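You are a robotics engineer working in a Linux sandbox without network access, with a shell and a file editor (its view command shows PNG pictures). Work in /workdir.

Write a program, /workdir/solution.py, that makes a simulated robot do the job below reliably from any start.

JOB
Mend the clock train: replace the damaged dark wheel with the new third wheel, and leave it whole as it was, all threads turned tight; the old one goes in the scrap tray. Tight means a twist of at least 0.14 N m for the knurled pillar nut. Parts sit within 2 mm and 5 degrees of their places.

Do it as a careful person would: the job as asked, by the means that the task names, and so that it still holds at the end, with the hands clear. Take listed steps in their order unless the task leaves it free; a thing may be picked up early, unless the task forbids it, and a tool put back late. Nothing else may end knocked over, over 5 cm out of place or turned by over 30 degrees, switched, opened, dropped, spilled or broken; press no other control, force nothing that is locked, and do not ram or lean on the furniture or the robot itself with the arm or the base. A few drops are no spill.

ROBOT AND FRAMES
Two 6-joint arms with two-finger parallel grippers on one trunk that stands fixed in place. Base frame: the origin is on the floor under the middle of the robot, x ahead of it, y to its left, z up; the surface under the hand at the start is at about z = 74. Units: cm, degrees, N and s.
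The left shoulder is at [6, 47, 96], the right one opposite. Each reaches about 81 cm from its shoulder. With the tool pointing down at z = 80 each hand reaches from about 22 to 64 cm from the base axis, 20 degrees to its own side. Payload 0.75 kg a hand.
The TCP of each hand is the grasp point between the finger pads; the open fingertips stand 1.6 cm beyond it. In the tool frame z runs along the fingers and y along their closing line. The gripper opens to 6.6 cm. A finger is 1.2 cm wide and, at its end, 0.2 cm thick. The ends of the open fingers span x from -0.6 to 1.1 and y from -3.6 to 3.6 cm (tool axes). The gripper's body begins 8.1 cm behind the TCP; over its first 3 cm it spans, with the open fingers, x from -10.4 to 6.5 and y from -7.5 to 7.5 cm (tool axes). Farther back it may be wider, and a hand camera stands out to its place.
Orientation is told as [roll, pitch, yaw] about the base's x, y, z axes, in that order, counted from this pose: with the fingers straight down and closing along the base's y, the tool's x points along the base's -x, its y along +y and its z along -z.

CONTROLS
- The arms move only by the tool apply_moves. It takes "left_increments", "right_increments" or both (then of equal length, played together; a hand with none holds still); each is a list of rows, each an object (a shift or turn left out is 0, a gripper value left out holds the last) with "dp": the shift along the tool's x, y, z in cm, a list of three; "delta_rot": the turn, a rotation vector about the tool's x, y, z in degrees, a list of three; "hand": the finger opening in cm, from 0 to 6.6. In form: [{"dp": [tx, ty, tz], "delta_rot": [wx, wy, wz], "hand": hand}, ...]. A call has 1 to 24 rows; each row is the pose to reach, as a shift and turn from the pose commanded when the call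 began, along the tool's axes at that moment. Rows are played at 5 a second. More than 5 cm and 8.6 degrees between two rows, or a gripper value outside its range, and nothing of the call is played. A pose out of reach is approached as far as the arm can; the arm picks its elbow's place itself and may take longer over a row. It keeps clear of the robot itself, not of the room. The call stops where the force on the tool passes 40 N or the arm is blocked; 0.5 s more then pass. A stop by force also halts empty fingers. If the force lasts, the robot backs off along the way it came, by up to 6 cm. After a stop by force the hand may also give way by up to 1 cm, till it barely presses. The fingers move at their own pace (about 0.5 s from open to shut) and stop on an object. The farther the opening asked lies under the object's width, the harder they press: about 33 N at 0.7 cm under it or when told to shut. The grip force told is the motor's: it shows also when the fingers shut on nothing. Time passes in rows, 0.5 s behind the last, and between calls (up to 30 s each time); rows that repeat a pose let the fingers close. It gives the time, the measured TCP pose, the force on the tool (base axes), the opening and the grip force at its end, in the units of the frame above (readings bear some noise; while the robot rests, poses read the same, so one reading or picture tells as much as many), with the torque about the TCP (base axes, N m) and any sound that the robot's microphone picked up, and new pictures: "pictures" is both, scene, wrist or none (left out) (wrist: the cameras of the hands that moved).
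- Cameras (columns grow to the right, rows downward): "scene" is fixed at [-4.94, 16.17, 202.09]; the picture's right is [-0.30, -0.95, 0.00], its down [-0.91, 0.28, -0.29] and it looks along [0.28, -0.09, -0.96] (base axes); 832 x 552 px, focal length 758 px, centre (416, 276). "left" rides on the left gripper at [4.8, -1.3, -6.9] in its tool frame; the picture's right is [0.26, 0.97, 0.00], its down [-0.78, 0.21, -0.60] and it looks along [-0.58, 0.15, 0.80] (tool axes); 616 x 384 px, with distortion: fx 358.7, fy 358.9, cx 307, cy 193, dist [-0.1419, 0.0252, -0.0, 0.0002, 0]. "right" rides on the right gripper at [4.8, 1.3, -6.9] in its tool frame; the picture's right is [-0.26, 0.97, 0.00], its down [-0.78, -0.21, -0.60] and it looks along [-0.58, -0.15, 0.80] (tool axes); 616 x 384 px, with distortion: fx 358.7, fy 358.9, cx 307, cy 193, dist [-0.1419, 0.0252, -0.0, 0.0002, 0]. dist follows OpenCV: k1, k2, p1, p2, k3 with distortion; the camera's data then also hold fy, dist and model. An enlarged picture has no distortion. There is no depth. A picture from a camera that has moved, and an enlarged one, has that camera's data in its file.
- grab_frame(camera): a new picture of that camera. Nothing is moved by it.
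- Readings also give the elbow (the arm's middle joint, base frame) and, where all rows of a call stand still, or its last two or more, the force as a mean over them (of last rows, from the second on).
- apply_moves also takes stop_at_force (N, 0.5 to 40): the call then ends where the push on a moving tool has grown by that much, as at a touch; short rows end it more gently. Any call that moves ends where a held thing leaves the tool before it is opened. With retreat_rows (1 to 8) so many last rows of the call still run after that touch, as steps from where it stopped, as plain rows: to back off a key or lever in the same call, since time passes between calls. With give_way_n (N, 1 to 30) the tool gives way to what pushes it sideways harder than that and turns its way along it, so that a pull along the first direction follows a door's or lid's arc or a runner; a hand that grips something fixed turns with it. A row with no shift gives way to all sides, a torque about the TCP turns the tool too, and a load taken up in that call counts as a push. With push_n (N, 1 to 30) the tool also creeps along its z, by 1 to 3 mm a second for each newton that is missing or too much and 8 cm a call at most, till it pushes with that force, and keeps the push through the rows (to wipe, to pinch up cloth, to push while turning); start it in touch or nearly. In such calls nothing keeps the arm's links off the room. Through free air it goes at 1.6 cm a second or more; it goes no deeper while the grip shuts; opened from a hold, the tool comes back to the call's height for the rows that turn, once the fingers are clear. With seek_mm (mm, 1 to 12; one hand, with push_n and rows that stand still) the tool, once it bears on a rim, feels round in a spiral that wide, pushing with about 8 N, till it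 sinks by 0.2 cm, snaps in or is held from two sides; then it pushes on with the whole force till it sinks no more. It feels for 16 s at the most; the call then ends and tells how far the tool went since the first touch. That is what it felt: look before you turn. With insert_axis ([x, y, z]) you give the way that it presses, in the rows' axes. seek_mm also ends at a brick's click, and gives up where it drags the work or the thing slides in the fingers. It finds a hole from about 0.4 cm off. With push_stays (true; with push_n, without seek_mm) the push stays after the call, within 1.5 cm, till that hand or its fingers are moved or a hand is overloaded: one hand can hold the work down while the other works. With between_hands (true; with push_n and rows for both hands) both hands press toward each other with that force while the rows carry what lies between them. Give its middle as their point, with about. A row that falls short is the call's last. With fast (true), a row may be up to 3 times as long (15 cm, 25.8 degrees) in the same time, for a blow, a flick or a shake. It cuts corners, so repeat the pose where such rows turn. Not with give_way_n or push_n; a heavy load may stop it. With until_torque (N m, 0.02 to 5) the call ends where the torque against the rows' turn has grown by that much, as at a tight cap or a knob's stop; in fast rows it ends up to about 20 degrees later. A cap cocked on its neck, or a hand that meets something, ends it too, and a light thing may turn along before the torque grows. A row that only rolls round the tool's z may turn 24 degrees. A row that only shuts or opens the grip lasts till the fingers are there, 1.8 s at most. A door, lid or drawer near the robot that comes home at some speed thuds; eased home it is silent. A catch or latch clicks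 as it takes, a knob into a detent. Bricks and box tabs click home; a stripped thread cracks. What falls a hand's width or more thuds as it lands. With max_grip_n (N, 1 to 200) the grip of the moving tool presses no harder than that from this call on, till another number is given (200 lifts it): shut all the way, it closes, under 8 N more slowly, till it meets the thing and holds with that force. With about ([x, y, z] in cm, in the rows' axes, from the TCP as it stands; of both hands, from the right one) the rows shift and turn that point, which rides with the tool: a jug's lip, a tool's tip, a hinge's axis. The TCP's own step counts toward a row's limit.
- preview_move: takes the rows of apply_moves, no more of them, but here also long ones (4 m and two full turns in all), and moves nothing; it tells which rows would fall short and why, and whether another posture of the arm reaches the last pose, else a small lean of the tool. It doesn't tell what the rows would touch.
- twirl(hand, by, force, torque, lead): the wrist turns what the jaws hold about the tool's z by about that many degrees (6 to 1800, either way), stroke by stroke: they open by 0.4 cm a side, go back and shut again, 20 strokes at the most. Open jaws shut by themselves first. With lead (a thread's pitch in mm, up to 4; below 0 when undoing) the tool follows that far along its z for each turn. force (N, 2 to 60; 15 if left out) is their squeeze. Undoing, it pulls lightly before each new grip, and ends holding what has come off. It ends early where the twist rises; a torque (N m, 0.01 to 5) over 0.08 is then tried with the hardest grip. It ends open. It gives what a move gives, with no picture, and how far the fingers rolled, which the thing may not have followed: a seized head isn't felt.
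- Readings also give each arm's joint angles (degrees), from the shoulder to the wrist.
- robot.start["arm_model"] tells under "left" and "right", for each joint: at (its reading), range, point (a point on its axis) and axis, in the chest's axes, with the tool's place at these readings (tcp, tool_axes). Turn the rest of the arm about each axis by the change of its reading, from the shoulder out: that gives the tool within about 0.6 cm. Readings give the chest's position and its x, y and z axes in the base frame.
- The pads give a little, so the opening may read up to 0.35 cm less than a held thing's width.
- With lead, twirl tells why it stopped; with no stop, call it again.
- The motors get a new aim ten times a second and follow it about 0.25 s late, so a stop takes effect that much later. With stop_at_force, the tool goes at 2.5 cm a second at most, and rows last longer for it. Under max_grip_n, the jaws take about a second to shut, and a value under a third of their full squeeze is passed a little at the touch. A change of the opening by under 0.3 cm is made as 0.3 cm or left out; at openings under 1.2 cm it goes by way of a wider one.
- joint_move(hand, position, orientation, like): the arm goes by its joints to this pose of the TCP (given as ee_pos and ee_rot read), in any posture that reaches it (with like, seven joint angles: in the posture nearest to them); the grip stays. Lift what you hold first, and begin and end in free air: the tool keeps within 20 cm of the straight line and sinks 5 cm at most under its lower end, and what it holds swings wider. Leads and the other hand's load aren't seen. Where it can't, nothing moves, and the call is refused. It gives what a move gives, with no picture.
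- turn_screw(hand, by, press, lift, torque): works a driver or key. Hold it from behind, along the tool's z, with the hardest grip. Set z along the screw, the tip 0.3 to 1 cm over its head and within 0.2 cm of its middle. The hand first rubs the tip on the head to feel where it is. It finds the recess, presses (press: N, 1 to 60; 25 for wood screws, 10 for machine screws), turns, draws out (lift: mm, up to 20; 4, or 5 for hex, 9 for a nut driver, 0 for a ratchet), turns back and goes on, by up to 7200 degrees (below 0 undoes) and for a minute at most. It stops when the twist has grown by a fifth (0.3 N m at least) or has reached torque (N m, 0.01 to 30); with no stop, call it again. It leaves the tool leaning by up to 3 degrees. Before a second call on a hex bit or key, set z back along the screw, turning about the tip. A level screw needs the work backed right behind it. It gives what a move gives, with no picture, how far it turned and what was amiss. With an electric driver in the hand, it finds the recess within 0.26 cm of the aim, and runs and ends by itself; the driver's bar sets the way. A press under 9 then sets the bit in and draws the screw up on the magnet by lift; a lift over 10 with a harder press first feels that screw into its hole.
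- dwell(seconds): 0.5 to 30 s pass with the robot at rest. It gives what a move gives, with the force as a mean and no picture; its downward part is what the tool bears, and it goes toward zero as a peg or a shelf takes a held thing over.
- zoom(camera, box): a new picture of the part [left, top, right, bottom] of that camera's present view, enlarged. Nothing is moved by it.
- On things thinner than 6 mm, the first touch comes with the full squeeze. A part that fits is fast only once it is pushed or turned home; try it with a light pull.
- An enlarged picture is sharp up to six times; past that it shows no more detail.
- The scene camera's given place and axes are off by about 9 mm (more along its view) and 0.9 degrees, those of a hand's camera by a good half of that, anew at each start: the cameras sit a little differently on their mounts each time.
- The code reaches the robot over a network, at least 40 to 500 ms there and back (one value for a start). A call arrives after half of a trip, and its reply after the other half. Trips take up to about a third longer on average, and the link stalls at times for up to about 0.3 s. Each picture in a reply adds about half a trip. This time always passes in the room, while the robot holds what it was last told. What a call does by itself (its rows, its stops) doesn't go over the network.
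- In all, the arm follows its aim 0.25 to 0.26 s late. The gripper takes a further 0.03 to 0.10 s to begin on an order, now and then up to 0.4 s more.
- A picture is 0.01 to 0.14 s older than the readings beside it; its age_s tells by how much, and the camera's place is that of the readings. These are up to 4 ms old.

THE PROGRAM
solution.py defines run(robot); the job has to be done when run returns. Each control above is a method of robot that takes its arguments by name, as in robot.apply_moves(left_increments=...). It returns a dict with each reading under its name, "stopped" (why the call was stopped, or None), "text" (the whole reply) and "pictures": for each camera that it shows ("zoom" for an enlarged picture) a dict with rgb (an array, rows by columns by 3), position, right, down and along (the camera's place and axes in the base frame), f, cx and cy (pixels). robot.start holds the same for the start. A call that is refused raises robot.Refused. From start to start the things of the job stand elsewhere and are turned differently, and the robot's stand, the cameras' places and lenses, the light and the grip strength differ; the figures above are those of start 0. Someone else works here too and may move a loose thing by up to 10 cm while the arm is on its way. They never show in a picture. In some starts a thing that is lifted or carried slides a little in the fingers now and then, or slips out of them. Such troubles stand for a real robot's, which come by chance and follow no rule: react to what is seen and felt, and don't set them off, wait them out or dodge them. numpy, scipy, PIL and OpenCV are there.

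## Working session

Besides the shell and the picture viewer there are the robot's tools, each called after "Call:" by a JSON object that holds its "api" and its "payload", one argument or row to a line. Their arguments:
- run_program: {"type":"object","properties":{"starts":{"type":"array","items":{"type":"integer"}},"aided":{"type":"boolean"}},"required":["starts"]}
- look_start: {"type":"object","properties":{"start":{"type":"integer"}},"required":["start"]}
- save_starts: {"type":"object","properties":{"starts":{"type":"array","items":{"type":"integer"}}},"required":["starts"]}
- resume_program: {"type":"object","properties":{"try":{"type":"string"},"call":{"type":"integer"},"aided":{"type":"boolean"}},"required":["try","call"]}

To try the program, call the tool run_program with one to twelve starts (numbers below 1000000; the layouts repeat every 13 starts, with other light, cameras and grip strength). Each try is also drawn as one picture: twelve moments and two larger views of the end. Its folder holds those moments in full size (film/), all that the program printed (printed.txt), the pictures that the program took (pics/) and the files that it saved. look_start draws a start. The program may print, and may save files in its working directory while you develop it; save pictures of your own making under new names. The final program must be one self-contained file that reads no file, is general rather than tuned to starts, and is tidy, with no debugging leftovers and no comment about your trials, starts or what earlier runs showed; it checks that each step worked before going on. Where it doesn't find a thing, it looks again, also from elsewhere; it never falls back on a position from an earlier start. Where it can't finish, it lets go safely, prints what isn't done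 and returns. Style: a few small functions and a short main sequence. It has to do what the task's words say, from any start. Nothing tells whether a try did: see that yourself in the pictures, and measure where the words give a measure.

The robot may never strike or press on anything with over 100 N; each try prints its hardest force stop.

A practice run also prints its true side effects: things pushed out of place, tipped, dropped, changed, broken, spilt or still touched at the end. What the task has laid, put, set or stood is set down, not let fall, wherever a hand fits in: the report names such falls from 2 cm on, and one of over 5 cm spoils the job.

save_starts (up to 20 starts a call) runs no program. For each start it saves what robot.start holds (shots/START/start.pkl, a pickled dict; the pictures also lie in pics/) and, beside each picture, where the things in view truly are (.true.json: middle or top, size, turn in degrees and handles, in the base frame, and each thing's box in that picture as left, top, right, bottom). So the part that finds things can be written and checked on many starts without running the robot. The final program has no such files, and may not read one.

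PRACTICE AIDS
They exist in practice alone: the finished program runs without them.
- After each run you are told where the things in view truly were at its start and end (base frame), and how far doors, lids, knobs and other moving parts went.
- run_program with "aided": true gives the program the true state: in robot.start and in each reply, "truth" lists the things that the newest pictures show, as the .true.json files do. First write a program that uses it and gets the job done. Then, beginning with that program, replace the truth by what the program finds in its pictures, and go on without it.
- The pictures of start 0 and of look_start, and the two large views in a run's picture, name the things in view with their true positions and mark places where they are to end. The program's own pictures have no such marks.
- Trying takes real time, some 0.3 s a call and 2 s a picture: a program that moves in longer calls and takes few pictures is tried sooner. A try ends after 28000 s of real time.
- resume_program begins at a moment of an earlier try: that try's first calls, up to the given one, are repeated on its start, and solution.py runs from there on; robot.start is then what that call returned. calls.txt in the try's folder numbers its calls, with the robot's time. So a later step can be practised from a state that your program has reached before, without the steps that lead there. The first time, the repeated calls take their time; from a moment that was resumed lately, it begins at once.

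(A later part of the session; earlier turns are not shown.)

```bash
cd /workdir && cat src/40_hand.py
```

```text
# ---------------------------------------------------------------- the arms

MOVING_JOINTS = [0, 1, 3, 4, 5, 6]
TRUNK_FRONT, TRUNK_TOP, LINK_RADIUS = 18.8, 86., 6.5


class Chain:
    """An arm's kinematics, from the model that the robot gives."""

    def __init__(self, start, side):
        model = start['arm_model'][side]
        chest = frame(np.array(start['chest axes']).T, start['chest position'])
        self.at, self.limits = (np.array(model[key], float)[MOVING_JOINTS] for key in ('at', 'range'))
        self.points = carry(chest, model['point'])[MOVING_JOINTS]
        self.axes = np.array([unit(chest[:3, :3] @ model['axis'][j]) for j in MOVING_JOINTS])
        self.tool = chest @ frame(Rotation.from_matrix(np.array(model['tool_axes']).T).as_matrix(), model['tcp'])
        self.shoulder = self.points[1]
        self.arm_length = sum(np.linalg.norm(self.points[b] - self.points[a]) for a, b in ((1, 2), (2, 4)))
        self.hand_length = np.linalg.norm(self.tool[:3, 3] - self.points[4])

    def skeleton(self, joints):
        """The tool's pose, and the places and axes of the joints."""
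        pose, points, axes = np.eye(4), [], []
        for point, axis, rotation in zip(self.points, self.axes, turn(self.axes * (joints - self.at)[:, None])):
            points.append(carry(pose, point))
            axes.append(pose[:3, :3] @ axis)
            pose = pose @ frame(rotation, point - rotation @ point)
        return pose @ self.tool, points, axes

    def forward(self, joints):
        """The tool's pose, and its change (as nudged takes it) for a degree of each joint."""
        pose, points, axes = self.skeleton(joints)
        return pose, np.c_[np.radians(np.cross(axes, pose[:3, 3] - points)), axes].T

    def slack(self, pose):
        """How much farther the arm could stretch toward the wrist's place."""
        wrist = pose[..., :3, 3] - self.hand_length * pose[..., :3, 2]
        return self.arm_length - np.linalg.norm(wrist - self.shoulder, axis=-1)

    def usual_joints(self, goal):
        """A first guess of the joint angles for a pose."""
        outward = bearing(goal[:3, 3] - self.hand_length * goal[:3, 2] - self.shoulder)
        sense = np.sign(self.axes[0, 2])
        return np.array([sense * outward, 25, 60, 0, 85, wrap(sense * (outward - yaw_of(goal)))])

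    def solve(self, goal, joints):
        """Joint angles near the given ones that reach the goal, or None."""
        if self.slack(goal) < .02:
            return None
        joints = np.array(joints, float)
        for _ in range(25):
            pose, slopes = self.forward(joints)
            miss = difference(goal, pose)
            if np.abs(miss).max() < 1e-3:
                joints[5] = wrap(joints[5])
                inside = np.all((joints > self.limits[:, 0] + 3) & (joints < self.limits[:, 1] - 3))
                return joints if inside else None
            step = np.linalg.solve(slopes.T @ slopes + 1e-7 * np.eye(6), slopes.T @ miss)
            joints += step * min(1, 25 / np.abs(step).max())
            joints[2] = max(joints[2], 3)
        return None


class Hand:
    """One arm with its gripper and camera.

    The readings are off, so their error is learnt from pictures of the movement: joint offsets, a shift
    of the base, and a rest that holds only near the last picture. The joints stick, so each is aimed beyond
    its goal by the lag that it has shown in that direction.
    """
    ERROR_SPREAD = np.r_[1.5, 1.5, 1.5, 3, 3, 3, 1.8, 1.8, .5, .07, .07, .07, .25, .25, .25]

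    def __init__(self, robot, side):
        self.robot, self.side = robot, side
        self.chain = Chain(robot.start, side)
        self.error, self.error_doubt = np.zeros(15), np.diag(self.ERROR_SPREAD ** 2)
        self.lag = np.array([[-.29, -1.9, -1.05, -.1, -.08, -.25], [.29, -.45, -.12, .1, .08, .25]])
        self.take(robot.start)
        self.aim = None
        self.last_sight = self.reading
        self.mount = inverse(self.reading) @ View(robot.start['pictures'][side]).pose
        self.gains = np.ones(3)
        self.home = tool_pose(self.chain.shoulder + (38, 0, 13), 0, 0)
        self.part, self.hold = None, None

    def take(self, reply):
        value = {key[len(self.side) + 1:]: item for key, item in reply.items() if key.startswith(self.side + '_')}
        self.reply = reply
        self.reading = frame(Rotation.from_euler('xyz', value['ee_rot'], degrees=True).as_matrix() @ TOOL_DOWN,
                             value['ee_pos'])
        self.gap, self.squeeze, self.force = value['finger_gap'], value['grasp_force'], np.array(value['wrist_force'])
        joints = np.array(value['joint angles'])[MOVING_JOINTS]
        finer = self.chain.solve(self.reading, joints)
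        self.joints = joints if finer is None or np.abs(finer - joints).max() > 1 else finer

    def error_map(self, joints):
        return np.c_[self.chain.forward(joints)[1], np.eye(6)[:, :3], np.eye(6)]

    @property
    def pose(self):
        """Where the tool truly is."""
        return nudged(self.reading, self.error_map(self.joints) @ self.error)

    def pose_at(self, joints):
        return nudged(self.chain.forward(joints)[0], self.error_map(joints) @ self.error)

    def clear_of_trunk(self, joints, gap, spare=0.):
        points = carry(self.chain.forward(joints)[0], np.vstack([finger_points(round(gap, 1)), GRIPPER_BODY]))
        return not np.any((points[:, 0] < TRUNK_FRONT + spare) & (points[:, 2] < TRUNK_TOP))

    def hides(self, pose, eye, points):
        """The share of some points that the arm hides from an eye, with the tool at a pose."""
        joints = self.chain.skeleton(self.joints_for(pose))[1][1:] + [pose[:3, 3]]
        links = np.vstack(np.linspace(joints[:-1], joints[1:], 8)) - eye
        along = np.maximum(links @ unit(points - eye).T, 0)
        return np.mean(np.min(np.sum(links ** 2, 1)[:, None] - along ** 2, 0) < LINK_RADIUS ** 2)

    def lowest_points(self):
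        """Points on the fingers and their load, in the tool's frame."""
        return np.vstack([finger_points(round(self.gap, 1))] + ([self.load.points] if self.part else []))

    @property
    def load(self):
        """The shape of the part that is held, in the tool's frame."""
        return self.part.shape(carry(inverse(self.hold), self.mount[:3, 3]), UP).moved(self.hold)

    def joints_for(self, goal, near=None):
        """The joint readings at which the tool is truly at the goal, or None."""
        joints = self.chain.usual_joints(goal) if near is None else near
        for _ in range(3 if near is None else 2):
            if joints is not None:
                joints = self.chain.solve(nudged(goal, -self.error_map(joints) @ self.error), joints)
        return joints

    def doubt_here(self):
        """Lets the local part of the error fade with the way gone since the last picture."""
        gone = difference(self.reading, self.last_sight)
        keep = np.r_[np.ones(9), np.full(6, .9 * np.exp(-np.linalg.norm(gone / [8, 8, 8, 30, 30, 30])))]
        self.error = self.error * keep
        self.error_doubt = self.error_doubt * np.outer(keep, keep) + np.diag((1 - keep ** 2) * self.ERROR_SPREAD ** 2)
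        self.last_sight = self.reading
        slopes = self.error_map(self.joints)
        return slopes @ self.error_doubt @ slopes.T

    def learn(self, change, doubt):
        """Takes in that the tool was seen at nudged(self.pose, change)."""
        slopes = self.error_map(self.joints)
        gain = self.error_doubt @ slopes.T @ np.linalg.inv(slopes @ self.error_doubt @ slopes.T + doubt)
        self.error = self.error + gain @ change
        self.error_doubt = self.error_doubt - gain @ slopes @ self.error_doubt

    def jump(self, pose):
        """Goes to a pose as read, which makes the commanded pose known."""
        angles = Rotation.from_matrix(pose[:3, :3] @ TOOL_DOWN).as_euler('xyz', degrees=True)
        like = np.insert(self.joints, 2, 0).tolist()
        self.take(self.robot.joint_move(hand=self.side, position=pose[:3, 3].tolist(), orientation=angles.tolist(),
                                        like=like))
        self.aim = self.chain.solve(pose, self.joints)

    def stay(self):
        """Makes the commanded pose known again, as one that leaves the joints where they are."""
        self.jump(self.chain.forward(self.joints + self.lag.mean(0))[0])

    def play(self, aims, gap=None, fast=False, **options):
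        """Commands a row for each set of joint angles, more where the step is long; tells whether all were played."""
        rows, start = [], self.aim
        for aim in aims:
            count = self.rows_between(start, aim, *((13, 25.4) if fast else (4.6, 8.2)))
            rows += list(np.linspace(start, aim, count + 1)[1:])
            start = aim
        for first in range(0, len(rows), 24):
            back = inverse(self.chain.forward(self.aim)[0])
            steps = [back @ self.chain.forward(row)[0] for row in rows[first:first + 24]]
            increments = [{'dp': step[:3, 3].tolist(), 'delta_rot': turn_of(step[:3, :3]).tolist(),
                           **({} if gap is None else {'hand': float(gap)})} for step in steps]
            self.take(self.robot.apply_moves(**{self.side + '_increments': increments}, fast=fast, **options))
            self.aim, stopped = rows[first:first + 24][-1], self.reply['stopped']
            if stopped or 'push_n' in options:
                self.stay()
            if self.part and gap is None and self.gap < self.part.width - .4:
                part, self.part = self.part, None
                raise Lost(f'the {part.name} slipped out of the fingers')
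            if stopped:
                return False
        return True

    def rows_between(self, start, end, shift, swing):
        """How many rows it takes from one set of joint angles to another, by at most so much a row."""
        poses = [self.chain.forward(q)[0] for q in np.linspace(start, end, int(np.abs(end - start).max() / 30) + 2)]
        steps = np.array([difference(b, a) for a, b in zip(poses, poses[1:])])
        size = np.max(np.linalg.norm(steps.reshape(-1, 2, 3), axis=2) / [shift, swing])
        return max(1, int(np.ceil(size * len(steps) * (1 if len(steps) == 1 and size <= 1 else 1.06))))

    def aim_at(self, joints, before):
        """What to command to get from one set of joint angles to another."""
        return joints + self.lag.mean(0) + np.clip((joints - before) / .03, -1, 1) * (self.lag[1] - self.lag[0]) / 2

    def note_lag(self, before, ways):
        """Learns from the joints that were to move in free air, each up (1) or down (-1)."""
        for j in np.flatnonzero(ways):
            edge = int(ways[j] > 0)
            change = self.aim[j] - self.joints[j] - self.lag[edge, j]
            if (self.joints[j] - before[j]) * ways[j] > .1 or change * ways[j] > 0 or j > 2:
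                self.lag[edge, j] += .25 * np.clip(change, -.6, .6)
                self.lag[1 - edge, j] += (.25 if j > 2 else .1) * np.clip(change, -.6, .6)

    def aims_along(self, path, least=0.):
        """What to command for a path of joint angles; a joint that moves by less than least in all is left slack."""
        return [self.aim_at(b, np.where(np.ptp(path, axis=0) > least, a, b)) for a, b in zip(path, path[1:])]

    def follow(self, path, speed=4., free=True, **options):
        """Goes through a list of joint angles, by speed cm a row."""
        rows = [self.joints]
        for joints in path:
            count = self.rows_between(rows[-1], joints, speed, min(7.5, 4 * speed))
            rows += list(np.linspace(rows[-1], joints, count + 1)[1:])
        aims = self.aims_along(rows)
        done = self.play(aims + aims[-1:], **options)
        if free and done and np.abs(self.joints - path[-1]).max() > 3.5:
            self.stay()
            done = self.play([self.aim_at(path[-1], self.joints)] * 2)
        if free and (not done or np.abs(self.joints - path[-1]).max() > 5):
            self.stay()
            raise Failed(f'the {self.side} arm was held up on its way')
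        if free:
            last_leg = path[-1] - ([rows[0]] + list(path))[-2]
            self.note_lag(rows[0], np.sign(last_leg) * (np.abs(last_leg) > .3))
        return done

    def straight(self, start, goal, joints):
        """The joint angles along the straight way between two true poses, or None."""
        way, path = difference(goal, start), [joints]
        count = int(max(np.linalg.norm(way[:3]) / 3, np.linalg.norm(way[3:]) / 8)) + 1
        for share in np.arange(1, count + 1) / count:
            path.append(self.joints_for(nudged(start, way * share), path[-1]))
            if path[-1] is None:
                return None
        return path[1:]

    def line(self, goal, **options):
        """Goes straight to a true pose."""
        path = self.straight(self.pose, goal, self.joints)
        if path is None:
            raise Failed(f'a place is out of the {self.side} arm\'s reach')
        return self.follow(path, **options)

    def slopes_at(self, point):
        """How a point of the tool shifts, and how the tool turns, for a degree of each joint."""
        pose, slopes = self.chain.forward(self.joints)
        slopes[:3] += np.radians(np.cross(slopes[3:].T, pose[:3, :3] @ point)).T
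        return slopes

    def settle(self, goal, point=FINGERTIP, across=.07, height=.12, twist=1.5, tries=5):
        """Brings a point of the tool to its place in the goal pose; the wrist takes up what the arm cannot."""
        target = carry(goal, point)
        for _ in range(tries):
            pose = self.pose
            miss = np.r_[target - carry(pose, point), difference(goal, pose)[3:]]
            if np.linalg.norm(miss[:2]) < across and abs(miss[2]) < height and np.linalg.norm(miss[3:]) < twist:
                return True
            step = self.best_step(self.slopes_at(point), miss, np.r_[across / 3, across / 3, height, [twist / 2] * 3])
            before = self.joints
            if not self.play([self.aim_at(before + step, before)]):
                return False
            self.note_lag(before, np.sign(step))
        return False

    @staticmethod
    def best_step(slopes, miss, tolerance):
        """The joint step that best cancels a miss, leaving out the joints that would have too little to do."""
        least, used = np.array([.15, .15, .25, 0, 0, .3]), np.ones(6, bool)
        while True:
            step = np.zeros(6)
            step[used] = np.linalg.lstsq(slopes[:, used] / tolerance[:, None], miss / tolerance, rcond=None)[0]
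            idle = used & (np.abs(step) < least)
            if not idle.any():
                return step
            used[np.argmax(np.where(idle, 1 - np.abs(step) / (least + 1e-9), -1))] = False

    def relax(self):
        """Stops pressing on what the tool touches."""
        self.play([self.joints + self.lag.mean(0)])

    def grip(self, gap):
        self.play([self.aim] * 2, gap)

    def seize(self, part, grasp):
        """Notes that the fingers have shut on a part, which they were to take with a grasp."""
        slide = difference(inverse(self.pose) @ part.pose, inverse(grasp)) * [1, 0, 1, 0, 1, 0]
        self.part, self.hold = part, nudged(inverse(grasp), slide)

    def picture(self):
        view = View(self.robot.grab_frame(camera=self.side)['pictures'][self.side], self.gains)
        view.pose = self.pose @ self.mount
        return view

    def unhidden(self, view):
        """A picture of this hand less what the fingers and their load hide."""
        shape = fingers_shape(self.gap) + self.load if self.part else fingers_shape(self.gap)
        return view.without(shape.moved(self.pose))

    def find_mount(self, latest):
        """Finds how the camera sits, from the open fingers in its first and its latest picture."""
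        views = [View(self.robot.start['pictures'][self.side], self.gains), latest]
        shape, given = fingers_shape(self.gap), self.mount
        trials = []
        for depth in np.arange(-1.5, 1.6, .3):
            points = carry(inverse(shifted(given, given[:3, 2] * depth)), shape.points)
            for view in views:
                slide, score = best_slide(view, shape, view.pixels(points), 64, 3)
                trials.append((score, given[:3, 2] * depth - given[:3, :2] @ slide / view.f * points[0, 2]))
        terms = [(view, shape, lambda x: carry(inverse(nudged(given, x)), shape.points)) for view in views]
        fits = [Fit(terms, [.6] * 3 + [.35] * 3, np.r_[shift, 0, 0, 0], (16, 10, 5, 3, 3))
                for _, shift in sorted(trials, key=lambda trial: -trial[0])[:4]]
        best = max(fits, key=lambda fit: fit.support)
        if best.support > .6:
            self.mount = nudged(given, best.x)
        return best.support > .6

    def sight(self, view, shape):
        """Corrects the tool's place, and the view's, from a picture of a shape that stands in the room."""
        spread = np.sqrt(np.diag(self.doubt_here())) + [.08, .08, .08, .3, .3, .3]
        pose, seen = self.pose, self.unhidden(view)
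        terms = [(seen, shape, lambda x: carry(inverse(nudged(pose, x) @ self.mount), shape.points))]
        fits = [Fit(terms, spread, reaches=(8, 5, 3, 3))]
        lost = spread[3:].max() > 1.5
        if lost or fits[0].support < .5:
            for yaw in (-7, -3.5, 0, 3.5, 7) if lost else (0,):
                turned = swung(pose, shape.points.mean(0), UP * yaw)
                pixels = seen.pixels(terms[0][2](difference(turned, pose)))
                slide, _ = best_slide(seen, shape, pixels, 130 if lost else 40, 4)
                camera = turned @ self.mount
                swing = camera[:3, :2] @ np.degrees([slide[1], -slide[0]]) / view.f
                start = difference(swung(turned, camera[:3, 3], swing), pose)
                fits.append(Fit(terms, spread + [.2, .2, .2, .7, .7, .7], start, (20, 12, 8, 5, 3, 3)))
        fit = max(fits, key=lambda each: each.merit)
        if fit.support < (.55 if lost else .4) or fit.count < (120 if lost else 20):
            return False
        self.learn(fit.x, fit.doubt + np.diag([.01, .01, .01, .03, .03, .03]) ** 2)
        view.pose = self.pose @ self.mount
        return True

    def gauge(self, view):
        """Measures how the held part sits between the pads, if a view shows it well enough."""
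        seen = self.part.seen_in(self, view, self.pose @ self.hold)
        if seen is not None:
            self.hold = inverse(self.pose) @ seen

    def feel(self, point, place):
        """Corrects the tool's place from the fingers having shut on something fixed, midway between them."""
        self.doubt_here()
        across = np.r_[self.pose[:3, 1], 0, 0, 0]
        miss = (place - carry(self.pose, point)) @ across[:3]
        self.learn(miss * across, 1e3 * (np.eye(6) - np.outer(across, across)) + .06 ** 2 * np.eye(6))
```

```bash
cd /workdir && sed -n 214,262p runs/062_start185/log.txt | cut -c1-170; grep -n "tray" runs/062_start185/log.txt | cut -c1-150; ls runs/062_start185/film; cat src/70_plan.py
```

```text
== fit escape wheel t 582.6 10:24
  rest r spare 0 [ 30.   -13.    75.24] tool tilt 10 slack 13.9 cpu 0.1
  sight k65 r t 588.3 False [ 0.05 -0.06  0.05  0.03  0.27 -0.11] sup 1.00 n 1 sd [0.15 0.13 0.16]
  spot k66 escape wheel True [ 29.63 -17.01  75.12] az 0 tilt 73 sup 0.74 n 82 cpu 0.8
  rest r spare 0 [ 57.   -20.5   75.24] tool tilt 25 slack 13.3 cpu 0.1
  sight k67 r t 598.2 False [ 0.   -0.    0.    0.    0.01 -0.  ] sup 0.00 n 0 sd [0.15 0.16 0.16]
  spot k68 escape wheel True [ 29.23 -17.01  74.89] az 2 tilt 72 sup 0.62 n 102 cpu 0.8
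  rest r spare 0 [ 57.   -20.5   75.24] tool tilt 25 slack 13.3 cpu 0.1
  sight k69 r t 602.5 False [ 0. -0.  0.  0.  0. -0.] sup 0.00 n 0 sd [0.15 0.16 0.16]
  spot k70 escape wheel True [ 29.23 -16.99  74.93] az 2 tilt 72 sup 0.60 n 102 cpu 0.8
  settle False [0.17 0.14 0.3 ] [ 0.1  -0.38  0.19] dt 3.0
  rest r spare 0 [ 57.   -20.5   75.24] tool tilt 25 slack 13.3 cpu 0.1
  sight k71 r t 615.6 False [ 0. -0.  0.  0.  0. -0.] sup 0.00 n 0 sd [0.15 0.16 0.16]
  spot k72 escape wheel True [ 27.71 -18.49  74.98] az -18 tilt 73 sup 0.82 n 129 cpu 0.8
 DRAG escape wheel right [ 28.06 -18.42  75.31] [-1.5  2.6  0. ]
  sight k73 r t 622.4 False [ 0. -0.  0.  0.  0. -0.] sup 0.36 n 4 sd [0.15 0.13 0.14]
  spot k74 escape wheel True [ 27.99 -18.41  75.58] az -15 tilt 74 sup 0.79 n 119 cpu 0.8
  settle True [-0.02 -0.11 -0.09] [-0.19  0.02  0.31] dt 1.0
  spot k75 escape wheel True [ 26.06 -15.33  75.24] az -16 tilt 74 sup 0.77 n 89 cpu 0.8
   dragged [-2.01  3.13  0.02]
  rest r spare 1.25 None  cpu 0.1
  rest r spare 1.25 None  cpu 0.1
  rest r spare 1.25 None  cpu 0.1
  rest r spare 1.25 None  cpu 0.1
  rest r spare 1.25 None  cpu 0.1
  rest l spare 1.25 None  cpu 0.0
  rest r spare 0.5 [ 43.5  -32.5   75.24] tool tilt 10 slack 14.7 cpu 0.1
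  sight k76 r t 660.5 False [ 0. -0.  0.  0.  0. -0.] sup 1.00 n 6 sd [0.14 0.15 0.14]
  spot k77 escape wheel True [ 25.98 -15.29  75.4 ] az -16 tilt 75 sup 0.81 n 108 cpu 0.9
  settle True [-0.02 -0.11 -0.04] [-0.01 -0.18 -0.11] dt 0.0
  sight k78 r t 672.2 False [ 0. -0.  0.  0.  0. -0.] sup 0.00 n 0 sd [0.16 0.15 0.16]
  gauge True [ 0.06 -0.01  0.08 -0.01 -1.13 -0.04] at [ 4.96 -0.01  4.08] sup 0.89 n 116 tilt 69.3 err(tool) [-0.03 -0.04  0.06] tilt 67
  rest r spare 1.25 None  cpu 0.1
  rest r spare 0.5 [ 43.5  -32.5   75.24] tool tilt 12 slack 14.3 cpu 0.1
  sight k79 r t 675.7 False [ 0. -0.  0.  0.  0. -0.] sup 0.00 n 0 sd [0.16 0.15 0.16]
  sight k80 r t 687.0 False [ 0. -0.  0.  0.  0. -0.] sup 0.00 n 0 sd [0.16 0.15 0.16]
  spot k81 escape wheel True [ 43.32 -32.39  75.15] az 48 tilt 74 sup 0.73 n 91 cpu 0.8
  sight k82 r t 690.8 False [ 0. -0.  0.  0.  0. -0.] sup 0.00 n 0 sd [0.16 0.16 0.16]
  spot k83 escape wheel True [ 43.26 -32.44  74.91] az 48 tilt 73 sup 0.86 n 137 cpu 0.9
  settle False [-0.05 -0.01 -0.01] [ 0.08 -0.13 -0.25] dt 2.9
  sight k84 r t 702.5 False [ 0. -0.  0.  0.  0. -0.] sup 0.00 n 0 sd [0.16 0.16 0.16]
  gauge True [-0.05  0.02  0.24 -0.24  0.81  0.27] at [3.13 0.02 6.14] sup 0.83 n 124 tilt 74.3 err(tool) [ 0.05  0.04 -0.1 ] tilt 72
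CHECKPOINT held3 call 380 t 702.5
  sight k85 r t 709.0 True [-0.06 -0.02 -0.01 -0.06  0.28 -0.04] sup 0.97 n 176 sd [0.09 0.13 0.11]
  sight k86 r t 711.9 True [ 0.03  0.04 -0.    0.04 -0.21  0.13] sup 0.81 n 29 sd [0.14 0.11 0.11]
  gauge True [-0.01  0.01  0.13 -0.21  0.37  0.17] at [3.12 0.03 6.27] sup 0.77 n 114 tilt 0.6 err(tool) [ 0.16  0.07 -0.06] tilt 3
  sight k87 r t 716.1 True [ 0.02  0.01 -0.03  0.14 -0.04 -0.12] sup 0.84 n 91 sd [0.04 0.04 0.04]
  gauge False [0. 0. 0. 0. 0. 0.] at [3.12 0.03 6.27] sup 0.42 n 63 tilt 0.2 err(tool) [ 0.06  0.02 -0.09] tilt 3
  settle True [-0.01  0.02  0.1 ] [-0.03 -0.   -0.07] dt 1.8
4:  spot k3 scrap tray True [ 37.52 -21.81  73.44] az 46 tilt 1 sup 0.82 n 191 cpu 0.1
186:  spot k51 scrap tray True [ 37.52 -21.81  73.44] az 46 tilt 1 sup 0.86 n 183 cpu 0.2
00_0s.png
01_37s.png
02_91s.png
03_188s.png
04_296s.png
05_387s.png
06_457s.png
07_519s.png
08_614s.png
09_786s.png
10_975s.png
11_1166s.png


# ---------------------------------------------------------------- planning
# A hold is (its effort, hand, lean, height): one way to have a part in the fingers, whatever the spin.

HOVER, SPARES, STEADY_BEND = 4., (1.25, .5, 0), 40


def effort(hand, poses):
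    """How awkward a tool pose, or each of several, is for an arm; infinite out of its reach."""
    slack = hand.chain.slack(poses)
    twist = wrap(bearing(poses[..., :3, 1].T) - 90 - bearing((poses[..., :3, 3] - hand.chain.shoulder).T))
    lean, roll = np.degrees([np.arccos(-poses[..., 2, 2].clip(-1, 1)), np.arcsin(np.abs(poses[..., 2, 1]).clip(0, 1))])
    return np.where(slack > .5, lean / 40 + (twist / 110) ** 2 + roll / 15 + np.maximum(0, 4 - slack) / 3, np.inf)


def sweep(relief, hand, nut, lean):
    """The first and the last spin of the widest stroke that a hand can give a nut with its arm steady."""
    outward = bearing(carry(inverse(nut.seat), hand.chain.shoulder)) + 180
    runs = [[outward]]
    for spin in outward + np.arange(-160, 161, 5):
        if relief.allows(hand, nut.seat @ nut.grasp(spin, lean), nut.opening, bend=STEADY_BEND):
            runs[-1].append(spin)
        else:
            runs.append([spin + 5])
    widest = max(runs, key=len)
    return widest[min(1, len(widest) - 1)], widest[-1]


def seat_poses(relief, hand, part, hold):
    """The tool poses that put a held part on its seat, each with its effort, the easiest first."""
    poses = np.array([part.seat @ spun(spin) @ inverse(hold) for spin in part.seat_spins])
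    efforts = effort(hand, poses) + part.blindness(poses)
    for index in np.argsort(efforts):
        if efforts[index] < np.inf and relief.workable(hand, poses[index], part, part.lift):
            yield efforts[index], poses[index]


def fitting_holds(shop, part):
    """The holds in which a part can be taken from its seat or put on it."""
    holds, relief = [], shop.relief(part)
    for hand in shop.hands:
        for rank, lean in enumerate(part.leans):
            if isinstance(part, Nut):
                first, last = sweep(relief, hand, part, lean)
                midway = effort(hand, part.seat @ part.grasp((first + last) / 2, lean))
                efforts = [600 / (last - first) + lean / 25 + midway] if last - first > 35 else []
            else:
                efforts = [next(seat_poses(relief, hand, part, inverse(part.grasp(spin, lean))), [np.inf])[0] + rank / 2
                           for spin in part.spins[:2]]
            holds += [(min(efforts), hand, lean, None)] if min(efforts, default=np.inf) < np.inf else []
    if not holds:
        raise Failed(f'the seat of the {part.name} is out of reach')
    return sorted(holds, key=lambda hold: hold[0])


def all_holds(shop, part):
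    ways = [(lean, None) for lean in part.leans] + list(part.other_holds)
    return [(0, hand, *way) for hand in shop.hands for way in ways]


def grasps(relief, part, pose, holds, spins):
    """Each hold and grasp with which a part can be taken from a pose, the easiest first."""
    options = [(hold, part.grasp(spin, *hold[2:])) for hold in holds for spin in spins]
    efforts = [hold[0] + effort(hold[1], pose @ grasp) for hold, grasp in options]
    rise = part.lift if part.fitted and pose is part.pose else HOVER
    for index in np.argsort(efforts):
        hold, grasp = options[index]
        if efforts[index] < np.inf and relief.workable(hold[1], pose @ grasp, part, rise):
            yield hold, grasp


def lying_poses(shop, relief, part, in_tray):
    """All poses in which a part could be laid in the tray, or on free mat; and the drawbacks of each.

    The nuts are to leave the mat beside the movement to the bridge, and no wheel is to roll against the trunk.
    """
    bench, poses, drawbacks = shop.bench, [], []
    free = np.insert(bench.places[::6, ::6][relief.room[::6, ::6] > 1], 2, TABLE, axis=1)
    places = carry(shop.tray.pose, [UP * shop.tray.floor]) if in_tray else free
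    detour = np.linalg.norm(places - part.seat[:3, 3], axis=1) / 20
    if isinstance(part, Wheel):
        detour += 2 * ramp(places[:, 0], TRUNK_FRONT + 11, TRUNK_FRONT + 5)
    if isinstance(part, Nut):
        detour += 1.5 * ramp(np.abs(carry(inverse(shop.movement.pose), places)[:, 0]), 16, 11)
    for azimuth in bearing(shop.movement.pose[:3, 0]) + np.arange(0, 360, 15):
        room = bench.read(relief.room, places[:, None] + carry(spun(azimuth), part.footprint)).min(1) + in_tray
        poses += [spun(azimuth, place) @ part.rests[0] for place in places[room > .6]]
        drawbacks += list((1 / room.clip(.6, 4) + detour)[room > .6])
    return np.reshape(poses, (-1, 4, 4)), np.array(drawbacks)


def resting_pose(shop, hand, part, grasp, holds, spare):
    """Where a hand best lays a part: on the mat, for one of the holds to take it again; without any, in the tray."""
    relief = shop.relief(part, spare)
    lying, drawbacks = lying_poses(shop, relief, part, not holds)
    takers = [(extra, other, lying @ part.grasp(half, *way)) for extra, other, *way in holds for half in (0, 180)]
    later = np.array([extra + effort(other, poses) for extra, other, poses in takers] or [0 * drawbacks])
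    poses = np.concatenate([lying @ part.tipping(grasp) @ spun(half - yaw_of(grasp)) for half in (0, 180)])
    poses[:, 2, 3] += np.clip(TABLE - carry(poses @ grasp, finger_points(part.opening)[:60])[..., 2].min(1), 0, 1.7)
    efforts = effort(hand, poses @ grasp) + np.tile(drawbacks + later.min(0), 2)
    order = np.argsort(efforts)[:np.isfinite(efforts).sum()]
    for batch in np.array_split(order, len(order) // 200 + 1):
        batch = batch[relief.clears(poses[batch] @ grasp, part.opening)]
        places = batch % max(len(lying), 1)
        clear = [relief.clears(taken[places], part.opening) & (cost[places] < later.min(0)[places] + 1.5)
                 for (_, _, taken), cost in zip(takers, later)]
        for index in batch[np.any(clear, 0)][:20] if holds else batch:
            rest = lying[index % len(lying)]
            rolled = [swung(rest, rest[:3, 3], UP * roll) for roll in {0, part.roll * spare, -part.roll * spare}]
            if relief.workable(hand, poses[index] @ grasp, part, HOVER) and (
                    not holds or all(any(grasps(relief, part, pose, holds, (0, 180))) for pose in rolled)):
                return poses[index]
    return None


def first_move(shop, part, holds, next_holds):
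    """A hand and grasp, of the holds, to take a part with, and a pose to lay it in for the next holds; or None."""
    for spare in SPARES + (-.25,) * (not part.fitted):
        relief, useless = shop.relief(part, 0 if part.fitted else min(spare, .5)), []
        for hold, grasp in grasps(relief, part, part.pose, holds, part.spins):
            pose = None if hold in useless else resting_pose(shop, hold[1], part, grasp, next_holds, max(spare, 0))
            if pose is not None:
                return hold[1], grasp, pose
            useless.append(hold)
    return None


def drag_move(shop, part):
    """A hand, its pose with the fingertips at a part, and the way to draw that into the open; or None."""
    relief, roomy, outline = shop.relief(part, -.25), shop.relief(part, .5), part.outline(part.pose)
    touches = sorted(((hand, pose) for hand in shop.hands for pose in part.touches()), key=lambda touch: effort(*touch))
    touches = [touch for touch in touches if relief.allows(*touch, part.drag_gap, -.5)]
    ways = [length * heading(azimuth) for length in (3, 5, 8, 12) for azimuth in range(0, 360, 20)]
    ways.sort(key=lambda way: np.linalg.norm(way) / 4 - shop.bench.read(relief.room, outline + way).clip(0, 2).min())
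    for way in ways if touches else ():
        under = shop.bench.read(relief.known, np.linspace(outline, outline + way, 8))
        if under[-1].max() == 0 and np.diff(np.sum(under > part.drag_lift, 1)).max() <= 0 and any(
                grasps(roomy, part, shifted(part.pose, way), all_holds(shop, part), part.spins)):
            for hand, pose in touches:
                shifts = way, UP * HOVER, way + UP * HOVER
                if all(relief.allows(hand, shifted(pose, shift), part.drag_gap) for shift in shifts):
                    return hand, pose, way
    return None


def tipping_arc(bridge, grasp):
    """The tool poses that set the hanging bridge on its far end and lay it over, till it lies in a grasp."""
    tip, tilts = carry(grasp, FINGERTIP), np.arange(0, 91, 10)
    sense, length = np.sign(tip[0]), abs(tip[0]) + 9.4
    return [bridge.pose @ shifted(swung(grasp, tip, (0, sense * 35 * ramp(tilt, 80, 20), 0)),
                                  length * np.array([sense * min(out - .75, 0), 0, up]))
            for tilt, (up, out, _) in zip(tilts, map(heading, tilts))]


def turning_move(shop, bridge, holds):
    """A hand, and grasps of the holds to take the bridge and to leave it, from opposite sides of the tool; or None."""
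    relief, earlier = shop.relief(bridge), []
    for (_, hand, *_), grasp in grasps(relief, bridge, bridge.pose, holds, bridge.spins):
        others = [each for taker, each in earlier if taker is hand and inverse(each)[0, 3] * inverse(grasp)[0, 3] < 0]
        for first, last in [(grasp, other) for other in others] + [(other, grasp) for other in others]:
            if all(relief.allows(hand, pose, bridge.opening) for pose in tipping_arc(bridge, last)):
                return hand, first, last
        earlier.append((hand, grasp))
    return None


def last_move(shop, hand, holds):
    """The pose in which a hand is to lay its part, and the grasp; at a pinch it is laid askew, or for any hold."""
    part, grasp = hand.part, inverse(hand.hold)
    options = [(grasp, holds, spare) for spare in SPARES]
    options += [(grasp @ swung(np.eye(4), FINGERTIP, (0, tilt, 0)), holds, 0) for tilt in (5, -5, 10, -10)]
    for grasp, takers, spare in options + [(grasp, all_holds(shop, part), 0)]:
        pose = resting_pose(shop, hand, part, grasp, takers, spare)
        if pose is not None:
            return pose, grasp
    raise Failed(f'there is no place to lay the {part.name}')
```

```bash
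cd /workdir && python3 -c "
from PIL import Image
fs=['07_519s','08_614s','09_786s','11_1166s']
ims=[Image.open(f'runs/062_start185/film/{f}.png') for f in fs]; print(ims[0].size)
w,h=ims[0].size
out=Image.new('RGB',(1400,400))
for i,im in enumerate(ims): out.paste(im.crop((int(w*.45),int(h*.4),int(w*.73),int(h*.88))).resize((350,400),Image.LANCZOS),(350*i,0))
out.save('/tmp/a.png')"; sed -n 1,12p runs/062_start185/log.txt | cut -c1-170;  grep -n -B2 -A16 "== take_out escape" runs/062_start185/log.txt | cut -c1-170
```

```text
(640, 400)
FOCUS 185 other slips
  spot k1 movement False [33.82 15.32 74.24] az 136 tilt 0 sup 0.13 n 48 cpu 0.5
  spot k2 movement True [53.79 -8.87 73.41] az 46 tilt 1 sup 0.68 n 586 cpu 0.7
  spot k3 scrap tray True [ 37.52 -21.81  73.44] az 46 tilt 1 sup 0.82 n 191 cpu 0.1
  mount left True [-0.33 -0.3   0.71  0.49 -0.16 -0.27] sup 0.94
  sight k4 l t 14.4 True [ 2.07  0.45  0.38 -1.8  -0.34  3.81] sup 0.78 n 361 sd [0.17 0.14 0.09]
  mount right True [-0.33 -0.31  0.39 -0.25 -0.2  -0.02] sup 0.93
  sight k5 r t 23.6 True [ 2.64  1.39 -0.09 -4.43 -2.28  1.99] sup 0.77 n 441 sd [0.06 0.06 0.04]
  spot k6 new wheel True [51.52  8.41 75.95] az -99 tilt 61 sup 0.80 n 132 cpu 0.7
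== take_out first pillar nut t 28.7 10:10
  rest r spare 1.25 [46.5 -1.  74.7] tool tilt 37 slack 10.9 cpu 0.1
  sight k7 r t 37.2 True [ 0.25  0.02 -0.13  0.53  0.82  0.31] sup 0.83 n 172 sd [0.05 0.05 0.06]
154-  train k37
155-  stands centre wheel 1.1 0.95
156:== take_out escape wheel t 432.6 10:21
157-  rest r spare 1.25 None  cpu 0.1
158-  rest r spare 1.25 None  cpu 0.1
159-  rest r spare 1.25 None  cpu 0.1
160-  rest r spare 0.5 [ 28.5  -14.5   75.24] tool tilt 43 slack 4.3 cpu 0.1
161-  sight k38 r t 437.6 True [-0.03 -0.05 -0.07 -0.1   0.    0.01] sup 0.92 n 213 sd [0.06 0.07 0.07]
162-  sight k39 r t 440.3 True [ 0.02  0.01 -0.02  0.14  0.06 -0.01] sup 0.98 n 195 sd [0.04 0.02 0.05]
163-  settle True [ 0.05  0.01 -0.02] [ 0.16 -0.56 -0.01] dt 1.1
164-  sight k40 r t 454.4 False [-0.01  0.03  0.04  0.07 -0.07  0.08] sup 0.00 n 0 sd [0.16 0.17 0.16]
165-  gauge True [-0.01 -0.04 -0.02 -0.02  2.16  0.06] at [ 2.77 -0.04  6.12] sup 0.76 n 112 tilt 73.2 err(tool) [ 0.17  0.12 -0.11] tilt 71
166-  rest r spare 1.25 None  cpu 0.1
167-  rest r spare 0.5 [ 28.5  -14.5   75.24] tool tilt 40 slack 5.2 cpu 0.1
168-  sight k41 r t 456.9 False [-0.  0.  0.  0. -0.  0.] sup 0.00 n 0 sd [0.16 0.17 0.16]
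169-  sight k42 r t 469.1 False [-0.  0.  0.  0. -0.  0.] sup 0.00 n 0 sd [0.16 0.17 0.16]
170-  spot k43 escape wheel True [ 29.61 -16.92  75.16] az 1 tilt 73 sup 0.81 n 87 cpu 0.8
171-CHECKPOINT take_out3 call 234 t 469.1
172-  stands damaged wheel 0.5 0.95
```

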